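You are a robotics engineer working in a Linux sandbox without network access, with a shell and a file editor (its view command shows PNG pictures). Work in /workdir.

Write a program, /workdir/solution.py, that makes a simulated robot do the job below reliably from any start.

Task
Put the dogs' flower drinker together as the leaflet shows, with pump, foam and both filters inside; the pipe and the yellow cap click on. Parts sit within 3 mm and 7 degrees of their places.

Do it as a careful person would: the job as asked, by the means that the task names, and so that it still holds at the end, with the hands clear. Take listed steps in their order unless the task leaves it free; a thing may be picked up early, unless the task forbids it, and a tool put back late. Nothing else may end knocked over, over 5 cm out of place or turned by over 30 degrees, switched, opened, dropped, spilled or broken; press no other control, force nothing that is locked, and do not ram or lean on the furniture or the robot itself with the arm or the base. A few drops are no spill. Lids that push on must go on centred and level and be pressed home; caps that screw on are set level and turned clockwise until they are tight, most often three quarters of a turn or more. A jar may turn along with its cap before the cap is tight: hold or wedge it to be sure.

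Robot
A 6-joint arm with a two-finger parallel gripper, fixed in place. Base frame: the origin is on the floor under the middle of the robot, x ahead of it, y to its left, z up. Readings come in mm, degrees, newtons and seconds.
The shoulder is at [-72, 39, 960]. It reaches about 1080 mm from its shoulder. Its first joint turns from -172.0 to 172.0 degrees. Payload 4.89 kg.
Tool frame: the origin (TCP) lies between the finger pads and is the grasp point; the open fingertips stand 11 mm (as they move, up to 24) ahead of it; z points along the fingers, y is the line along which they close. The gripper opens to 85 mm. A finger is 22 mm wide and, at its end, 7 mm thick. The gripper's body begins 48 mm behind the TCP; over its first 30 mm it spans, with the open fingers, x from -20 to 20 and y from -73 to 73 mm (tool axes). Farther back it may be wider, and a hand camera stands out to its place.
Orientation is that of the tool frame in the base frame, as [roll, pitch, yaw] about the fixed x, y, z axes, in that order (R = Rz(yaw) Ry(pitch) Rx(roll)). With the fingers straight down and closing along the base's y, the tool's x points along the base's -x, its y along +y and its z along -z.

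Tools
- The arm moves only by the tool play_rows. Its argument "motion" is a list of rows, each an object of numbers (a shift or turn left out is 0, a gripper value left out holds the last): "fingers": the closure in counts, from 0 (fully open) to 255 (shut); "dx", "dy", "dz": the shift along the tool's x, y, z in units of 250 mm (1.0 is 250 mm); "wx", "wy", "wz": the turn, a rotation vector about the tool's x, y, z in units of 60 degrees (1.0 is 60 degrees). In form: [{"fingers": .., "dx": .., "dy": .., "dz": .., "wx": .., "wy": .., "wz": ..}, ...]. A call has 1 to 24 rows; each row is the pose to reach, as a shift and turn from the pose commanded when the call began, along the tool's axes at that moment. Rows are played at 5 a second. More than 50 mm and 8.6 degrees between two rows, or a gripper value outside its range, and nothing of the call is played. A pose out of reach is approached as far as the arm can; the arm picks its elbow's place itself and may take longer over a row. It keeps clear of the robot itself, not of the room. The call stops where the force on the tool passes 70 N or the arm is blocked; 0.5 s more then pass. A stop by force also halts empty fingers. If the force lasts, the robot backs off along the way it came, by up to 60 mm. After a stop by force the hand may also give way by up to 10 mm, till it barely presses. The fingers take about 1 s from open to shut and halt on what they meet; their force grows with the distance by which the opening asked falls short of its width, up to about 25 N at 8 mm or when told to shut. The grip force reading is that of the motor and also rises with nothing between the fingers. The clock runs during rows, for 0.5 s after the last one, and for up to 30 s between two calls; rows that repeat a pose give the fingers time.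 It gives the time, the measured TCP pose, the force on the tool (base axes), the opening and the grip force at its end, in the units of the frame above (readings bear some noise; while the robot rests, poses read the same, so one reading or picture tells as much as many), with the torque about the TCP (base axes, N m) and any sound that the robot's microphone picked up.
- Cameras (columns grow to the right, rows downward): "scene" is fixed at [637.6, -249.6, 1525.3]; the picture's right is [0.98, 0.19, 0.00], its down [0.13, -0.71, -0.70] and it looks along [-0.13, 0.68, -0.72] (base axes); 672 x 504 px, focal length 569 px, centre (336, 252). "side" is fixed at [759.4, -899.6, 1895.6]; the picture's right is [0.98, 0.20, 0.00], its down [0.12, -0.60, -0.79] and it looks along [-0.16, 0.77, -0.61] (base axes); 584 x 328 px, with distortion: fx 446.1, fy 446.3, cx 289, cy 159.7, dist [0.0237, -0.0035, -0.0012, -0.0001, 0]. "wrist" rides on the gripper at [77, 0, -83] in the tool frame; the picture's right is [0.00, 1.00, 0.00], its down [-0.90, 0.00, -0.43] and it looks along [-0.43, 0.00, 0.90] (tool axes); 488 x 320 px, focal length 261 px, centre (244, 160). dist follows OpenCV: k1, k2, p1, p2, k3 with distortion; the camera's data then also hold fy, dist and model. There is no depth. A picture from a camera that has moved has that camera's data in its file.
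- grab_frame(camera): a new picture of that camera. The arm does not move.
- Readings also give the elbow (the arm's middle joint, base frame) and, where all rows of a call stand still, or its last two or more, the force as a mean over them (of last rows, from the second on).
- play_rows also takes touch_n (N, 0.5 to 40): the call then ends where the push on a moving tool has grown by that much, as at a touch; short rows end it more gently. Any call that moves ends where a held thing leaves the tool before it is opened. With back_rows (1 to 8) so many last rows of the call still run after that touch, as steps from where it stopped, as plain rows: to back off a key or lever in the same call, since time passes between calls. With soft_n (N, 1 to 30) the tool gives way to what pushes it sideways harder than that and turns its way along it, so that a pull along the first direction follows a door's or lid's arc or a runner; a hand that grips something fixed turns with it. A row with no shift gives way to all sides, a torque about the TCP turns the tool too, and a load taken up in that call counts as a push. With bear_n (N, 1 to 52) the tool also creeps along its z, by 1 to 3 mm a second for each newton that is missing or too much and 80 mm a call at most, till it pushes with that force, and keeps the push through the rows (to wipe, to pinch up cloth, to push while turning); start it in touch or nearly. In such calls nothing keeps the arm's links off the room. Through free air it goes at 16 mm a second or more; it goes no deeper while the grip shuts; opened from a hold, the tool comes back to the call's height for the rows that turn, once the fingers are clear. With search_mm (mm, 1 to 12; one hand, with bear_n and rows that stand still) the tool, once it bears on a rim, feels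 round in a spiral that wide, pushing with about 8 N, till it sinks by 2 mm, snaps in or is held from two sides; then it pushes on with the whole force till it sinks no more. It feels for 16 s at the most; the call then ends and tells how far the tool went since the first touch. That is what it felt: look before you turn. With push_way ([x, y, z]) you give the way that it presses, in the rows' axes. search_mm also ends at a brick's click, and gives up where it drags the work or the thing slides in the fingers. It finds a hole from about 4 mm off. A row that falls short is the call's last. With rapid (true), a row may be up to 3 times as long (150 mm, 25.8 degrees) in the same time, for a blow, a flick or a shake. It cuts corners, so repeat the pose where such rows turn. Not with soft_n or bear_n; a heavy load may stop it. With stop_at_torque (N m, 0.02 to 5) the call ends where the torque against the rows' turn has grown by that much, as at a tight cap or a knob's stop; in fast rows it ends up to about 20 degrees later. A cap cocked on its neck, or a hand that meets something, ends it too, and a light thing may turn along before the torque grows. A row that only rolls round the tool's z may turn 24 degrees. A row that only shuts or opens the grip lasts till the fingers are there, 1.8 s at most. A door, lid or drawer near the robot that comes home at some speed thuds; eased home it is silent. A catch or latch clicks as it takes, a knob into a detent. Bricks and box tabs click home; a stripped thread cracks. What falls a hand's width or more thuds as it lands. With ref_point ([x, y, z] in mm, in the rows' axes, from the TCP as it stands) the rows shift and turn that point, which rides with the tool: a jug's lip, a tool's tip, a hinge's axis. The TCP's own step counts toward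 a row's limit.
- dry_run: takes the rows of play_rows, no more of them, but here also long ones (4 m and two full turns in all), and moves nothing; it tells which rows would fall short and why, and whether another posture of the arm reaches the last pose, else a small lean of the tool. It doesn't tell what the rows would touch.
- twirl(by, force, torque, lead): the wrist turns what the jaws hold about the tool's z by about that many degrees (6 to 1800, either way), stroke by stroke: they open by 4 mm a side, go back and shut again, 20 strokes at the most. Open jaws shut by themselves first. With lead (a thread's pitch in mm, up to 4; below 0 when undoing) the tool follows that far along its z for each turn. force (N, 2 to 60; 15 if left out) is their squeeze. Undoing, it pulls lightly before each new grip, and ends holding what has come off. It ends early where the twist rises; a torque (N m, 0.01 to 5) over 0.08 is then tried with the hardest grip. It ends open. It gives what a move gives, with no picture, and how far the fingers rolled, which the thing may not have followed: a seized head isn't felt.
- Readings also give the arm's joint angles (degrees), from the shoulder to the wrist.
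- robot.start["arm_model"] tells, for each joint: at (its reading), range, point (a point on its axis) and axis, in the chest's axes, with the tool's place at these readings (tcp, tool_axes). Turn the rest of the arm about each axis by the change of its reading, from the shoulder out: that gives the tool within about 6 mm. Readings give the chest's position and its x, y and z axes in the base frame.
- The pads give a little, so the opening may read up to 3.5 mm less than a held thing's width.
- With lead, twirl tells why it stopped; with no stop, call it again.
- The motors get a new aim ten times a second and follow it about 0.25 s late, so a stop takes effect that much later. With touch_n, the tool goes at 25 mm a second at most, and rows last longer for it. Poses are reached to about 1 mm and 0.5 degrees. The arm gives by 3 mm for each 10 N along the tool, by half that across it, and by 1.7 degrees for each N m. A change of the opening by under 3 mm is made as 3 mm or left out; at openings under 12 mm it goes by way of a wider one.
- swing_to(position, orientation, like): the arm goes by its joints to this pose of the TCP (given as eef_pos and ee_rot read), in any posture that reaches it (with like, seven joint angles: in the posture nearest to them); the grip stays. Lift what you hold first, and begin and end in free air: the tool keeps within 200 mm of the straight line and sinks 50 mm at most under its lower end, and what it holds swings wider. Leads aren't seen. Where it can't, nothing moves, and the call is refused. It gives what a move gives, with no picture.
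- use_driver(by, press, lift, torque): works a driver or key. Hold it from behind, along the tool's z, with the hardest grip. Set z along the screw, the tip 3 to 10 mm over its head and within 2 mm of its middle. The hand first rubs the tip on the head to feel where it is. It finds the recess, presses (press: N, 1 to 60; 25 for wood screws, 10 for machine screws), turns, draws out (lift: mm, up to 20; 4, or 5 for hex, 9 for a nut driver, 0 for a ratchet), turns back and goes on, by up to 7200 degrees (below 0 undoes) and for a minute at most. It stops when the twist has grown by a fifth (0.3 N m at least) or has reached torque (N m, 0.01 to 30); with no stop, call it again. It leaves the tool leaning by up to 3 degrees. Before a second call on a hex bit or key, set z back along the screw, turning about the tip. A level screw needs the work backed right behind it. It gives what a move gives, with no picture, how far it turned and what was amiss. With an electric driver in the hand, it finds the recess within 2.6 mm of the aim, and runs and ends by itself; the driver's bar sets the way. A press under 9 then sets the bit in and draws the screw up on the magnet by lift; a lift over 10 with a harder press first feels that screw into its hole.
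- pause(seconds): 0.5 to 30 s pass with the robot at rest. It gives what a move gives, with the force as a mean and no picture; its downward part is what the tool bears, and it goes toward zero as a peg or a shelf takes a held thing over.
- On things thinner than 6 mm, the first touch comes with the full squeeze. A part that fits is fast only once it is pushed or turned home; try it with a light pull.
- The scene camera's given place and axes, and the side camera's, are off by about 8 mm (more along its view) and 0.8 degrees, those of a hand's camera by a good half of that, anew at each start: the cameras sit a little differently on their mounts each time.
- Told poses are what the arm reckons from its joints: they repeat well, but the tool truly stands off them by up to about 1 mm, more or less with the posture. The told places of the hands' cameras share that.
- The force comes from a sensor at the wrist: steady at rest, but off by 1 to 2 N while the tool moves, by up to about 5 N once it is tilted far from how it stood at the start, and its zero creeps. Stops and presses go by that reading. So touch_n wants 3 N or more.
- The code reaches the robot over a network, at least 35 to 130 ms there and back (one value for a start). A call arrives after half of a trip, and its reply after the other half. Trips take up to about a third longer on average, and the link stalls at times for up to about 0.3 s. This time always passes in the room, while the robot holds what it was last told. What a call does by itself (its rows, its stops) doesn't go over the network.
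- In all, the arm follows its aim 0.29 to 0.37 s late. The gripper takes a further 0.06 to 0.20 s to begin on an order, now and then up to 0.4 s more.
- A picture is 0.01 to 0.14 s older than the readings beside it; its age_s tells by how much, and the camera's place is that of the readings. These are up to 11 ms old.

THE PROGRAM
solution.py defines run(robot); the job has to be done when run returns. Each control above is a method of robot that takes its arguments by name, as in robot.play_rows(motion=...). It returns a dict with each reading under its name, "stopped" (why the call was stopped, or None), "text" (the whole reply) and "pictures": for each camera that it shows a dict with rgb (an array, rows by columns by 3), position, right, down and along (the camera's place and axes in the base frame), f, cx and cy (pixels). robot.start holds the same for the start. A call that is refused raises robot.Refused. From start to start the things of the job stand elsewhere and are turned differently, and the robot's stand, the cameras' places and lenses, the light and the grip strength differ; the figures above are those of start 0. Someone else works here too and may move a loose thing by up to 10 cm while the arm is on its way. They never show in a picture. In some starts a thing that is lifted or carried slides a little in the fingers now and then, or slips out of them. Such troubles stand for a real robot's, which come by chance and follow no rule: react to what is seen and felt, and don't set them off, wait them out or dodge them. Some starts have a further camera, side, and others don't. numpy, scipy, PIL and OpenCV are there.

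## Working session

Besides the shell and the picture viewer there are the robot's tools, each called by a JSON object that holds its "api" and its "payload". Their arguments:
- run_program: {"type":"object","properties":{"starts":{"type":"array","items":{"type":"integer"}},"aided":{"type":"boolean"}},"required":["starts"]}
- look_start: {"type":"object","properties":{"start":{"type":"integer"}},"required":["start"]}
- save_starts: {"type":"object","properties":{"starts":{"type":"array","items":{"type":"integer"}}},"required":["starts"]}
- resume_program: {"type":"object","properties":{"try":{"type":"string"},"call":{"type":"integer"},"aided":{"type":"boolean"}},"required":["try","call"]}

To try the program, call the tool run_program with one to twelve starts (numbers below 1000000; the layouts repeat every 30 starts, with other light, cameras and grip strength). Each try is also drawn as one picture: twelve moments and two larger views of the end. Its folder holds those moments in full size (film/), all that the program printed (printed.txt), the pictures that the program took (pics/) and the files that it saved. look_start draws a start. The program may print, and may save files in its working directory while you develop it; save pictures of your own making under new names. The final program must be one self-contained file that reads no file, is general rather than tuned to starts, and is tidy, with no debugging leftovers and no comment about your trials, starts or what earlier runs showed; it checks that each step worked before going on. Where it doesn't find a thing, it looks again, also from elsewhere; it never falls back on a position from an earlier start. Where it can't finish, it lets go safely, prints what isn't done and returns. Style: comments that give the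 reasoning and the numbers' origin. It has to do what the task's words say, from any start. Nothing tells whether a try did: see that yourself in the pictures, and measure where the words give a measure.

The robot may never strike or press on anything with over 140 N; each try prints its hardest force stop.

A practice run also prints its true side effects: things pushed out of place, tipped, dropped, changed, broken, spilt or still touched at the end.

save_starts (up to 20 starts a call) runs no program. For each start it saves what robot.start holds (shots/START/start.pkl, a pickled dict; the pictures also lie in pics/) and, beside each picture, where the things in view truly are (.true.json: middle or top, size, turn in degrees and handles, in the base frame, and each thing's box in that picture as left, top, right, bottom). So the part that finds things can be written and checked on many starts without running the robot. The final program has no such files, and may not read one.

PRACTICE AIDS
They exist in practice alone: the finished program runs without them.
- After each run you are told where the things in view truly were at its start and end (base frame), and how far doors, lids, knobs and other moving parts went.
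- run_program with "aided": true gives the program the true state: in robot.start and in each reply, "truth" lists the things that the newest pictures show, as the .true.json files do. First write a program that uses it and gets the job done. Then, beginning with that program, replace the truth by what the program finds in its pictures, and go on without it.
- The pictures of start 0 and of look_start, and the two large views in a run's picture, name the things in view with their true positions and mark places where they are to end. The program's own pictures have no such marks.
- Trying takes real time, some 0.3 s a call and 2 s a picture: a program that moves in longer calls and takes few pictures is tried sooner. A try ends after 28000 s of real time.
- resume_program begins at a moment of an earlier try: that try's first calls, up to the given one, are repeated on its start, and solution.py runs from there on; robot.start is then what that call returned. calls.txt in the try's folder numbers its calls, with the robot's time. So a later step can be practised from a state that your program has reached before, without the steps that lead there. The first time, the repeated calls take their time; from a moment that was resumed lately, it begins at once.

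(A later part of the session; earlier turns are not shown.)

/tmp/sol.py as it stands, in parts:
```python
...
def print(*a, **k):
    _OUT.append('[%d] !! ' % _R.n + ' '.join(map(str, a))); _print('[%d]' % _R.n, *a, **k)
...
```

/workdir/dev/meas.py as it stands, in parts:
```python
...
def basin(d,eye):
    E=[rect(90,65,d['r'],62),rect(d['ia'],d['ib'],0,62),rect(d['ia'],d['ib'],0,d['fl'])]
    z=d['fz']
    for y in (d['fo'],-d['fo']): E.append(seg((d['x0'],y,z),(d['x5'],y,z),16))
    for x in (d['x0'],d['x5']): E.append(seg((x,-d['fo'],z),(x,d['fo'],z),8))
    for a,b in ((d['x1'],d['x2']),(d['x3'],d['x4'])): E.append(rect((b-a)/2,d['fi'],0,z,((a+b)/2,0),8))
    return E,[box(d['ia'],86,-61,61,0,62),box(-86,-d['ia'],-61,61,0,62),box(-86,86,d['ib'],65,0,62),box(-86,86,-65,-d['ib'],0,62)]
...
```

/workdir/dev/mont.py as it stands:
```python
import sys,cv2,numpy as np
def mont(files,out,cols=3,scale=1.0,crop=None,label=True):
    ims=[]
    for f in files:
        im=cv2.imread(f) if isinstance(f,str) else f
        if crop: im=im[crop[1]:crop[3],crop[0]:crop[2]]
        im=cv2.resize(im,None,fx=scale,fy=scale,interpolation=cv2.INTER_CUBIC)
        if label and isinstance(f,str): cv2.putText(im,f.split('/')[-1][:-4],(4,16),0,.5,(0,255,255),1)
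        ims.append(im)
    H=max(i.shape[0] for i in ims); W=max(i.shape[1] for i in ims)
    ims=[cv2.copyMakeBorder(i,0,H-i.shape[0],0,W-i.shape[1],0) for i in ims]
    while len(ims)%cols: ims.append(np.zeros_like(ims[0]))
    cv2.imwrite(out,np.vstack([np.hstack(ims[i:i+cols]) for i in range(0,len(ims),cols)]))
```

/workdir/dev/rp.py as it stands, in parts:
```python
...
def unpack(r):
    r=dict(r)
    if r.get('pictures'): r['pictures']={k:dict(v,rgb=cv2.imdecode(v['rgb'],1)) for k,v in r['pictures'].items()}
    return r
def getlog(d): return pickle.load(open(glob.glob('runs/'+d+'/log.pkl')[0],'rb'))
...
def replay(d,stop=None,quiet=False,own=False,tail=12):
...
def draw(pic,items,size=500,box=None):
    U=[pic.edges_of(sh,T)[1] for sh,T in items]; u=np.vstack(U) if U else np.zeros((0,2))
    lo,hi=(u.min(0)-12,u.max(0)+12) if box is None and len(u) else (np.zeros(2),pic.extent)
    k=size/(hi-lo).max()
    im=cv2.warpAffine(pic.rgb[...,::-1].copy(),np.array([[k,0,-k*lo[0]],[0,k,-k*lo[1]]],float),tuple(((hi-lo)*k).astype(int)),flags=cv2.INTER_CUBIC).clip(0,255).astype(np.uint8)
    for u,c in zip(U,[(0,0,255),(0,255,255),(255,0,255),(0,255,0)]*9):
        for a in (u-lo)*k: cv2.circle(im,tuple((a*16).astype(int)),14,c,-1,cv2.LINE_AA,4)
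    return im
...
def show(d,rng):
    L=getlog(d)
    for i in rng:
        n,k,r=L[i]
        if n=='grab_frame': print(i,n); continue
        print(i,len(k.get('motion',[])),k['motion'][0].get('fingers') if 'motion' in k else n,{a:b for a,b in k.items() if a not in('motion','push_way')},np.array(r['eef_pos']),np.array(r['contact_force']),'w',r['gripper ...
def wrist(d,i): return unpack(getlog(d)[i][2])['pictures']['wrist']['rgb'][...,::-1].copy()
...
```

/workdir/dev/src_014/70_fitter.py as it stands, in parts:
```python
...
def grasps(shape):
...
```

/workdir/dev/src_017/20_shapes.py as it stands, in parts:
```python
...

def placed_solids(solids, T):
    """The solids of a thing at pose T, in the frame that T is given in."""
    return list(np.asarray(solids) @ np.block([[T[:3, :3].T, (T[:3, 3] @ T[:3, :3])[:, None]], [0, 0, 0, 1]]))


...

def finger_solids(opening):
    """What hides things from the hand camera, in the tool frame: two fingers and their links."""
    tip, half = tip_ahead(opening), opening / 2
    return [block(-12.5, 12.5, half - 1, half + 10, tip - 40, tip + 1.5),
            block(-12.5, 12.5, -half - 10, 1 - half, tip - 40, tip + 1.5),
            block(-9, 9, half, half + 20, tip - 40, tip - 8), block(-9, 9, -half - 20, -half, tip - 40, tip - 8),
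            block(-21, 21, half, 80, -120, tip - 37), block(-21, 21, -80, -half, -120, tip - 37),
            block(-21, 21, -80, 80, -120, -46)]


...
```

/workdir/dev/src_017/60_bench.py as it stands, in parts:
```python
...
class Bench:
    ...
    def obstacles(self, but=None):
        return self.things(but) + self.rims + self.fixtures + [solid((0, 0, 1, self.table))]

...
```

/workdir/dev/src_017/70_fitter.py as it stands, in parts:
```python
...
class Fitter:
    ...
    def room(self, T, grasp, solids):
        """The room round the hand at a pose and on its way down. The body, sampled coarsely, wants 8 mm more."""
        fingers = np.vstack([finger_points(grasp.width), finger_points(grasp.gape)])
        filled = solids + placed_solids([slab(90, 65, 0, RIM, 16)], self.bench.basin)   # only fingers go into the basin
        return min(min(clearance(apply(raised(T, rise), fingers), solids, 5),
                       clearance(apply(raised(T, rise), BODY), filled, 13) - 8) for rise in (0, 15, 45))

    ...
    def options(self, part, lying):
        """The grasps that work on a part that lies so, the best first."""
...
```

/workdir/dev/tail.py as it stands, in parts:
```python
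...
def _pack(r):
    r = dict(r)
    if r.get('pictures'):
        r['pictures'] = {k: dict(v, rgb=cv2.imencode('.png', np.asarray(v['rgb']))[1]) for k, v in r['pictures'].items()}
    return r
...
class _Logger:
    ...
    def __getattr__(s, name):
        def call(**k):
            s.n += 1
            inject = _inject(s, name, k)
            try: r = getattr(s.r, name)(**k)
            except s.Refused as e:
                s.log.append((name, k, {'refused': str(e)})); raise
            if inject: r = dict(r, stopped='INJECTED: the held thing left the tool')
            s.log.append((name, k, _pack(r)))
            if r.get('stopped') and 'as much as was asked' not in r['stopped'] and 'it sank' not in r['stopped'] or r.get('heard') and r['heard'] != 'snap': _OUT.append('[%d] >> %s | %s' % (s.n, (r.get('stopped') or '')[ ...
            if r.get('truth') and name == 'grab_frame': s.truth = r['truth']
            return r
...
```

{"api": "run_program", "payload": {"starts": [7,15,17,18], "aided": true}}

```text
start 7: the program ran to its end; ended at 1382 s after 474 calls; force stops 0; side effects: none; picture: runs/017_start7/film.png
truly, at the start (base frame, mm): drinker basin middle [572.0, 410.0, 771.0], turned 17.0 degrees; drinker pump middle [245.0, 572.0, 764.0], turned -128.0 degrees; filter foam middle [313.0, 432.0, 759.0], turned -27.0 degrees; filter pan middle [385.0, 626.0, 760.0], turned -45.0 degrees; charcoal filter middle [649.0, 227.0, 751.0], turned 41.0 degrees; charcoal filter middle [642.0, 147.0, 751.0], turned -45.0 degrees; drinking deck middle [782.0, 254.0, 755.0], turned -45.0 degrees; daisy ring middle [750.0, 116.0, 751.0], turned -45.0 degrees; riser pipe middle [392.0, 492.0, 753.0], turned -10.0 degrees; spout cap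 middle [667.0, 91.0, 752.0], turned -136.0 degrees; drinker parts tray middle [729.0, 201.0, 746.0], turned -45.0 degrees
truly, at the end (base frame, mm): drinker basin middle [566.0, 405.0, 771.0], turned 22.0 degrees; drinker pump middle [560.0, 402.0, 768.0], turned 22.0 degrees; filter foam middle [514.0, 384.0, 763.0], turned 22.0 degrees; filter pan middle [567.0, 405.0, 810.0], turned 22.0 degrees; charcoal filter middle [520.0, 386.0, 806.0], turned 23.0 degrees; charcoal filter middle [613.0, 424.0, 806.0], turned 23.0 degrees; drinking deck middle [567.0, 405.0, 825.0], turned 23.0 degrees; daisy ring middle [567.0, 405.0, 843.0], turned -23.0 degrees; riser pipe middle [567.0, 405.0, 818.0], turned -117.0 degrees; spout cap middle [667.0, 91.0, 752.0], turned -136.0 degrees; drinker parts tray middle [729.0, 201.0, 746.0], turned -45.0 degrees
[66] Trying again: there is no free way.
[81] Trying again: the pump has slid too far in the fingers.
[117] Trying again: the pump does not sit right.
[138] Trying again: no grasp works where it lies.
[145] Trying again: no grasp works where it lies.
[154] Trying again: no grasp works where it lies.
[221] Trying again: the pump did not go home.
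[267] Trying again: the fingers missed the pipe.
[371] Trying again: the deck does not lie in the fingers as it should.
[424] Trying again: no grasp works where it lies.
[426] Trying again: no grasp works where it lies.
[429] Trying again: no grasp works where it lies.
[432] Trying again: no grasp works where it lies.
[442] Trying again: no grasp works where it lies.
[444] Trying again: no grasp works where it lies.
[452] Trying again: no grasp works where it lies.
[454] Trying again: no grasp works where it lies.
[462] Trying again: no grasp works where it lies.
[464] Trying again: no grasp works where it lies.
[472] Trying again: no grasp works where it lies.
[474] Trying again: no grasp works where it lies.
[474] Giving up: the cap could not be fitted. Not fitted: cap.
[474] cpu 265 calls 474

start 15: the program ran to its end; ended at 351 s after 211 calls; force stops 0; side effects: none; picture: runs/017_start15/film.png
truly, at the start (base frame, mm): drinker basin middle [620.0, 525.0, 771.0], turned -75.0 degrees; drinker pump middle [252.0, 688.0, 764.0], turned -45.0 degrees; filter foam middle [293.0, 641.0, 759.0], turned -24.0 degrees; filter pan middle [421.0, 682.0, 760.0], turned 142.0 degrees; charcoal filter middle [665.0, 324.0, 751.0], turned -69.0 degrees; charcoal filter middle [736.0, 295.0, 751.0], turned -20.0 degrees; drinking deck middle [842.0, 364.0, 755.0], turned -46.0 degrees; daisy ring middle [807.0, 227.0, 751.0], turned -46.0 degrees; riser pipe middle [336.0, 600.0, 753.0], turned 10.0 degrees; spout cap middle [732.0, 196.0, 752.0], turned 123.0 degrees; drinker parts tray middle [370.0, 696.0, 748.0], turned -45.0 degrees
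truly, at the end (base frame, mm): drinker basin middle [620.0, 525.0, 771.0], turned -75.0 degrees; drinker pump middle [618.0, 533.0, 768.0], turned -75.0 degrees; filter foam middle [605.0, 582.0, 763.0], turned -75.0 degrees; filter pan middle [620.0, 525.0, 810.0], turned 105.0 degrees; charcoal filter middle [608.0, 574.0, 806.0], turned -74.0 degrees; charcoal filter middle [634.0, 477.0, 806.0], turned 105.0 degrees; drinking deck middle [620.0, 525.0, 825.0], turned -75.0 degrees; daisy ring middle [620.0, 525.0, 843.0], turned -30.0 degrees; riser pipe middle [620.0, 526.0, 818.0], turned -112.0 degrees; spout cap middle [732.0, 196.0, 752.0], turned 123.0 degrees; drinker parts tray middle [788.0, 313.0, 746.0], turned -46.0 degrees
[179] Trying again: no grasp works where it lies.
[181] Trying again: no grasp works where it lies.
[184] Trying again: no grasp works where it lies.
[187] Trying again: no grasp works where it lies.
[190] Trying again: no grasp works where it lies.
[193] Trying again: no grasp works where it lies.
[196] Trying again: no grasp works where it lies.
[199] Trying again: no grasp works where it lies.
[202] Trying again: no grasp works where it lies.
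[205] Trying again: no grasp works where it lies.
[208] Trying again: no grasp works where it lies.
[211] Trying again: no grasp works where it lies.
[211] Giving up: the cap could not be fitted. Not fitted: cap.
[211] cpu 31 calls 211

start 17: the program ran to its end; ended at 423 s after 219 calls; force stops 0; side effects: none; picture: runs/017_start17/film.png
truly, at the start (base frame, mm): drinker basin middle [673.0, 375.0, 771.0], turned -8.0 degrees; drinker pump middle [413.0, 596.0, 764.0], turned 36.0 degrees; filter foam middle [430.0, 486.0, 759.0], turned 13.0 degrees; filter pan middle [524.0, 629.0, 760.0], turned -47.0 degrees; charcoal filter middle [742.0, 175.0, 751.0], turned -41.0 degrees; charcoal filter middle [821.0, 155.0, 751.0], turned 32.0 degrees; drinking deck middle [928.0, 244.0, 755.0], turned -41.0 degrees; daisy ring middle [906.0, 105.0, 751.0], turned -41.0 degrees; riser pipe middle [596.0, 530.0, 752.0], turned 119.0 degrees; spout cap middle [858.0, 50.0, 752.0], turned -41.0 degrees
truly, at the end (base frame, mm): drinker basin middle [617.0, 345.0, 771.0], turned -8.0 degrees; drinker pump middle [609.0, 345.0, 768.0], turned -8.0 degrees; filter foam middle [561.0, 352.0, 763.0], turned -8.0 degrees; filter pan middle [617.0, 344.0, 810.0], turned -8.0 degrees; charcoal filter middle [666.0, 337.0, 806.0], turned -8.0 degrees; charcoal filter middle [568.0, 350.0, 806.0], turned -8.0 degrees; drinking deck middle [617.0, 344.0, 825.0], turned -7.0 degrees; daisy ring middle [617.0, 344.0, 843.0], turned -53.0 degrees; riser pipe middle [617.0, 344.0, 818.0], turned -177.0 degrees; spout cap middle [617.0, 344.0, 859.0], turned -11.0 degrees; drinker parts tray middle [480.0, 588.0, 748.0], turned -47.0 degrees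; drinker parts tray middle [879.0, 188.0, 746.0], turned -41.0 degrees; drinker leaflet middle [904.0, 588.0, 873.0], turned -42.0 degrees
[9] Looking again: the basin is not where it was.
[219] The drinker is put together.
[219] cpu 27 calls 219

start 18: the program ran to its end; ended at 340 s after 201 calls; force stops 0; side effects: none; picture: runs/017_start18/film.png
truly, at the start (base frame, mm): drinker basin middle [729.0, 406.0, 771.0], turned 65.0 degrees; drinker pump middle [328.0, 550.0, 764.0], turned 129.0 degrees; filter foam middle [426.0, 505.0, 759.0], turned -41.0 degrees; filter pan middle [512.0, 629.0, 760.0], turned -41.0 degrees; charcoal filter middle [758.0, 181.0, 751.0], turned -43.0 degrees; charcoal filter middle [840.0, 190.0, 751.0], turned 40.0 degrees; drinking deck middle [947.0, 245.0, 755.0], turned -43.0 degrees; daisy ring middle [920.0, 106.0, 751.0], turned -43.0 degrees; riser pipe middle [421.0, 585.0, 753.0], turned -31.0 degrees; spout cap middle [778.0, 242.0, 752.0], turned -65.0 degrees
truly, at the end (base frame, mm): drinker basin middle [729.0, 405.0, 771.0], turned 65.0 degrees; drinker pump middle [726.0, 398.0, 768.0], turned 65.0 degrees; filter foam middle [705.0, 353.0, 763.0], turned -115.0 degrees; filter pan middle [730.0, 405.0, 810.0], turned -115.0 degrees; charcoal filter middle [750.0, 450.0, 806.0], turned 65.0 degrees; charcoal filter middle [708.0, 361.0, 806.0], turned 66.0 degrees; drinking deck middle [729.0, 405.0, 825.0], turned -115.0 degrees; daisy ring middle [729.0, 405.0, 843.0], turned -25.0 degrees; riser pipe middle [729.0, 405.0, 818.0], turned -90.0 degrees; spout cap middle [778.0, 242.0, 752.0], turned -65.0 degrees; drinker parts tray middle [896.0, 190.0, 746.0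], turned -43.0 degrees; drinker leaflet middle [832.0, 655.0, 873.0], turned -46.0 degrees
[169] Trying again: no grasp works where it lies.
[171] Trying again: no grasp works where it lies.
[174] Trying again: no grasp works where it lies.
[177] Trying again: no grasp works where it lies.
[180] Trying again: no grasp works where it lies.
[183] Trying again: no grasp works where it lies.
[186] Trying again: no grasp works where it lies.
[189] Trying again: no grasp works where it lies.
[192] Trying again: no grasp works where it lies.
[195] Trying again: no grasp works where it lies.
[198] Trying again: no grasp works where it lies.
[201] Trying again: no grasp works where it lies.
[201] Giving up: the cap could not be fitted. Not fitted: cap.
[201] cpu 30 calls 201
```

```bash
cd /workdir; grep -c INJECT runs/017*/debug.txt; grep -E "INJECT|>>|!!" runs/017_start7/debug.txt | cut -c1-150 | head -30; grep -E "cap|daisy" runs/017_start15/debug.txt | cut -c1-200 | head -14; grep -n "_P_DROP" solution.py | head -3
```

```text
runs/017_start15/debug.txt:0
runs/017_start17/debug.txt:0
runs/017_start18/debug.txt:0
runs/017_start7/debug.txt:0
[66] !! Trying again: there is no free way.
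[81] !! Trying again: the pump has slid too far in the fingers.
[117] !! Trying again: the pump does not sit right.
[138] !! Trying again: no grasp works where it lies.
[145] !! Trying again: no grasp works where it lies.
[154] !! Trying again: no grasp works where it lies.
[221] !! Trying again: the pump did not go home.
[267] !! Trying again: the fingers missed the pipe.
[371] !! Trying again: the deck does not lie in the fingers as it should.
[424] !! Trying again: no grasp works where it lies.
[426] !! Trying again: no grasp works where it lies.
[429] !! Trying again: no grasp works where it lies.
[432] !! Trying again: no grasp works where it lies.
[442] !! Trying again: no grasp works where it lies.
[444] !! Trying again: no grasp works where it lies.
[452] !! Trying again: no grasp works where it lies.
[454] !! Trying again: no grasp works where it lies.
[462] !! Trying again: no grasp works where it lies.
[464] !! Trying again: no grasp works where it lies.
[472] !! Trying again: no grasp works where it lies.
[474] !! Trying again: no grasp works where it lies.
[474] !! Giving up: the cap could not be fitted. Not fitted: cap.
[474] !! cpu 265 calls 474
[18] survey daisy m1.00 s1.00 c1.39 v1.00 at [807.9 226.3 748.7] err [ 0.9 -0.7 -2.3] tilt 0/0
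[18] survey cap m0.41 s0.44 c1.43 v1.00 at [732.  195.2 751.6] err [-0.  -0.8 -0.4] tilt 0/0
[20] refresh cap
[38] refresh cap
[56] refresh cap
[86] refresh cap
[104] refresh cap m0.87 s0.92 c1.43 v1.00 at [733.7 194.  751.6] err [ 1.7 -2.  -0.4] tilt 0/0
[157] close daisy m1.00 s1.00 c1.43 v1.00 at [807.3 226.4 750.1] err [ 0.3 -0.6 -0.9] tilt 0/0
[159] settle daisy m0.98 s0.98 c1.10 v1.00 at [807.6 226.2 750.3] err [ 0.6 -0.8 -0.7] tilt 0/0 free 0.99 [ 0.  -0.   0.4 -0.1 -0.  -0. ] True
[162] grip daisy 57.2 [21.3  0.   0. ] [-0.1  0.1  0.6] 0.0
[165] held slid daisy m0.87 s0.87 c1.02 v0.93 at [621.5 523.9 884.7] err [ 0.5 -1.1 -0.3] tilt 0/0 [ 0.4 -1.  -0.7  0.1  0.   0.4]
[165] held firm daisy m0.89 s0.89 c1.02 v0.93 at [621.7 524.1 884.2] err [ 0.7 -0.9 -0.8] tilt 0/0 [ 0.1 -1.  -0.3  0.  -0.1  0.1]
[167] down daisy [-0.5  0.1  0.  -0.1  0.1  0.1] 2.0 
[172] seated daisy m0.87 s0.87 c1.10 v1.00 at [620.5 524.2 843.7] err [ 0.5 -0.8  0.7] tilt 0/1 [ 0.3 -0.5  1.4 -0.8 -0.7 -0.5]
1621:_P_DROP = 0.035
1625:    if not _P_DROP or name != 'play_rows' or getattr(s.r, 'offline', False): return False
1636:    hit = np.flatnonzero(s.rng.random(len(rows)) < _P_DROP * (0.4 if 'touch_n' in k else 1))
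```

```bash
cd /workdir && export OMP_NUM_THREADS=1 && cat > /tmp/t.py <<'E'
import sys; sys.path[:0]=['dev']
from rp import *
g=replay('017_start15',stop=180,tail=2); b=g['bench']; f=g['fitter']; part=b.parts[-1]
print(part.T, b.table)
gr=f.grasps[part.shape][0]; sol=b.obstacles(part)
T=part.T@gr.T
print('room at pick',f.room(T,gr,sol), T[:3,3], 'seat', [ (r,round(f.room(g['raised'](b.basin@part.seat@gr.T,r),gr,sol),2)) for r in range(5)])
print(len(list(f.options(part,part.T))))
E
python3 /tmp/t.py | tail -8
```

```text
[179] examine cap m0.89 s0.90 c1.43 v1.00 at [732.4 195.7 743.8] err [ 0.4 -0.3 -8.2] tilt 0/179
[179] !! Trying again: no grasp works where it lies.
[[  0.8   0.6  -0.  732.5]
 [  0.6  -0.8   0.  195.5]
 [  0.   -0.   -1.  752.3]
 [  0.    0.    0.    1. ]] 739.2655648456495
room at pick -223.5883733028245 [732.1 196.1 725.1] seat [(0, np.float64(3.0)), (1, np.float64(4.0)), (2, np.float64(5.0)), (3, 5), (4, 5)]
2
```

```bash
cd /workdir && export OMP_NUM_THREADS=1 && sed -i "s/getattr(s.r, 'offline', False)/type(s.r).__name__ == 'Fake'/" dev/tail.py; sed -n '/^\[17[3-9]\]/p;/^\[18[0-4]\]/p' runs/017_start15/debug.txt | cut -c1-160; grep " cap\|tray" runs/017_start18/debug.txt | head -12 | cut -c1-160; grep -h "cap m" runs/01[246]*/debug.txt | grep -v held | grep -E "survey|close|settle" | awk '{print $2,$5}' | sort | tr '\n' ' '; cat > /tmp/t.py <<'E'
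import sys; sys.path[:0]=['dev']
from rp import *
g=replay('017_start15',stop=173,tail=1,quiet=True); b=g['bench']; L=getlog('017_start15')
def pic(i):
    r=unpack(L[i][2]); rr=[x for x in L[:i] if x[0]!='grab_frame'][-1][2]
    T=g['pose'](rr['eef_pos'],*rr['ee_rot'][::-1])
    return g['Picture'](r['pictures']['wrist'],b.cameras['wrist'],g['placed_solids'](g['finger_solids'](rr['gripper_width']),T))
ims=[]
for i in range(173,185):
    if L[i][0]=='grab_frame':
        p=pic(i); s=g['fit'](g['CAP'],g['pose']((732.3,195.6,743.3)),[p],g['ROUGH']); print(i,s.support,s.T[:3,3])
        ims+=[draw(p,[(g['CAP'],s.T)],330)]
mont(ims,'v/a.png',4)
E
rm -f v/a.png; python3 /tmp/t.py
```

```text
[174] close cap m0.67 s0.94 c1.43 v1.00 at [732.3 194.9 751.5] err [ 0.3 -1.1 -0.5] tilt 0/0
[177] examine above cap m0.97 s0.97 c1.43 v1.00 at [732.5 194.6 746.3] err [ 0.5 -1.4 -5.7] tilt 0/179
[179] examine cap m0.89 s0.90 c1.43 v1.00 at [732.4 195.7 743.8] err [ 0.4 -0.3 -8.2] tilt 0/179
[179] !! Trying again: no grasp works where it lies.
[181] close cap m0.94 s0.94 c1.43 v1.00 at [732.3 195.6 743.9] err [ 0.3 -0.4 -8.1] tilt 0/177
[181] !! Trying again: no grasp works where it lies.
[184] close cap m0.94 s0.94 c1.43 v1.00 at [732.6 195.6 744.8] err [ 0.6 -0.4 -7.2] tilt 0/176
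[184] !! Trying again: no grasp works where it lies.
[17] survey cap m0.84 s0.87 c1.43 v1.00 at [777.1 244.4 751.8] err [-0.9  2.4 -0.2] tilt 0/0
[17] tray  m0.96 s0.96 c1.43 v0.88
[17] tray  m0.85 s0.85 c1.43 v0.78
[164] close cap m0.73 s1.00 c1.43 v1.00 at [778.6 243.8 752.3] err [0.6 1.8 0.3] tilt 0/1
[167] examine above cap m0.97 s0.97 c1.43 v1.00 at [778.6 244.  747.8] err [ 0.6  2.  -4.2] tilt 0/178
[169] examine cap m0.90 s0.91 c1.43 v1.00 at [778.8 244.2 745.2] err [ 0.8  2.2 -6.8] tilt 0/177
[171] close cap m1.00 s1.00 c1.43 v1.00 at [778.8 244.1 746.2] err [ 0.8  2.1 -5.8] tilt 0/177
[174] close cap m1.00 s1.00 c1.43 v1.00 at [778.5 243.9 746.7] err [ 0.5  1.9 -5.3] tilt 0/177
[177] close cap m1.00 s1.00 c1.43 v1.00 at [778.8 244.1 746.7] err [ 0.8  2.1 -5.3] tilt 0/177
[180] close cap m1.00 s1.00 c1.43 v1.00 at [778.7 244.  746.8] err [ 0.7  2.  -5.2] tilt 0/177
[183] close cap m1.00 s1.00 c1.43 v1.00 at [778.5 244.1 747. ] err [ 0.5  2.1 -5. ] tilt 0/177
[186] close cap m0.98 s0.98 c1.43 v1.00 at [778.7 244.3 746.9] err [ 0.7  2.3 -5.1] tilt 0/177
close s0.80 close s0.84 close s0.84 close s0.95 close s0.95 close s0.95 close s0.97 close s1.00 close s1.00 close s1.00 close s1.00 settle s0.91 settle s0.91 settle s0.94 settle s0.95 settle s0.95 settle s0.95 settle s0.95 settle s0.97 settle s0.97 settle s0.98 settle s1.00 survey s0.39 survey s0.53 survey s0.57 survey s0.60 survey s0.61 survey s0.64 survey s0.65 survey s0.67 survey s0.71 survey s0.81 survey s0.84 survey s0.86 survey s0.87 survey s0.87 survey s0.94 survey s0.95 survey s0.95 survey s0.95 survey s1.00 -> End('end')
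174 0.9523809523809523 [732.3 194.9 743.2]
177 0.8809523809523809 [732.4 194.8 743. ]
179 1.0 [732.6 195.  742.8]
181 1.0 [732.4 194.8 743.6]
184 0.9841269841269841 [732.6 194.9 743.9]
```

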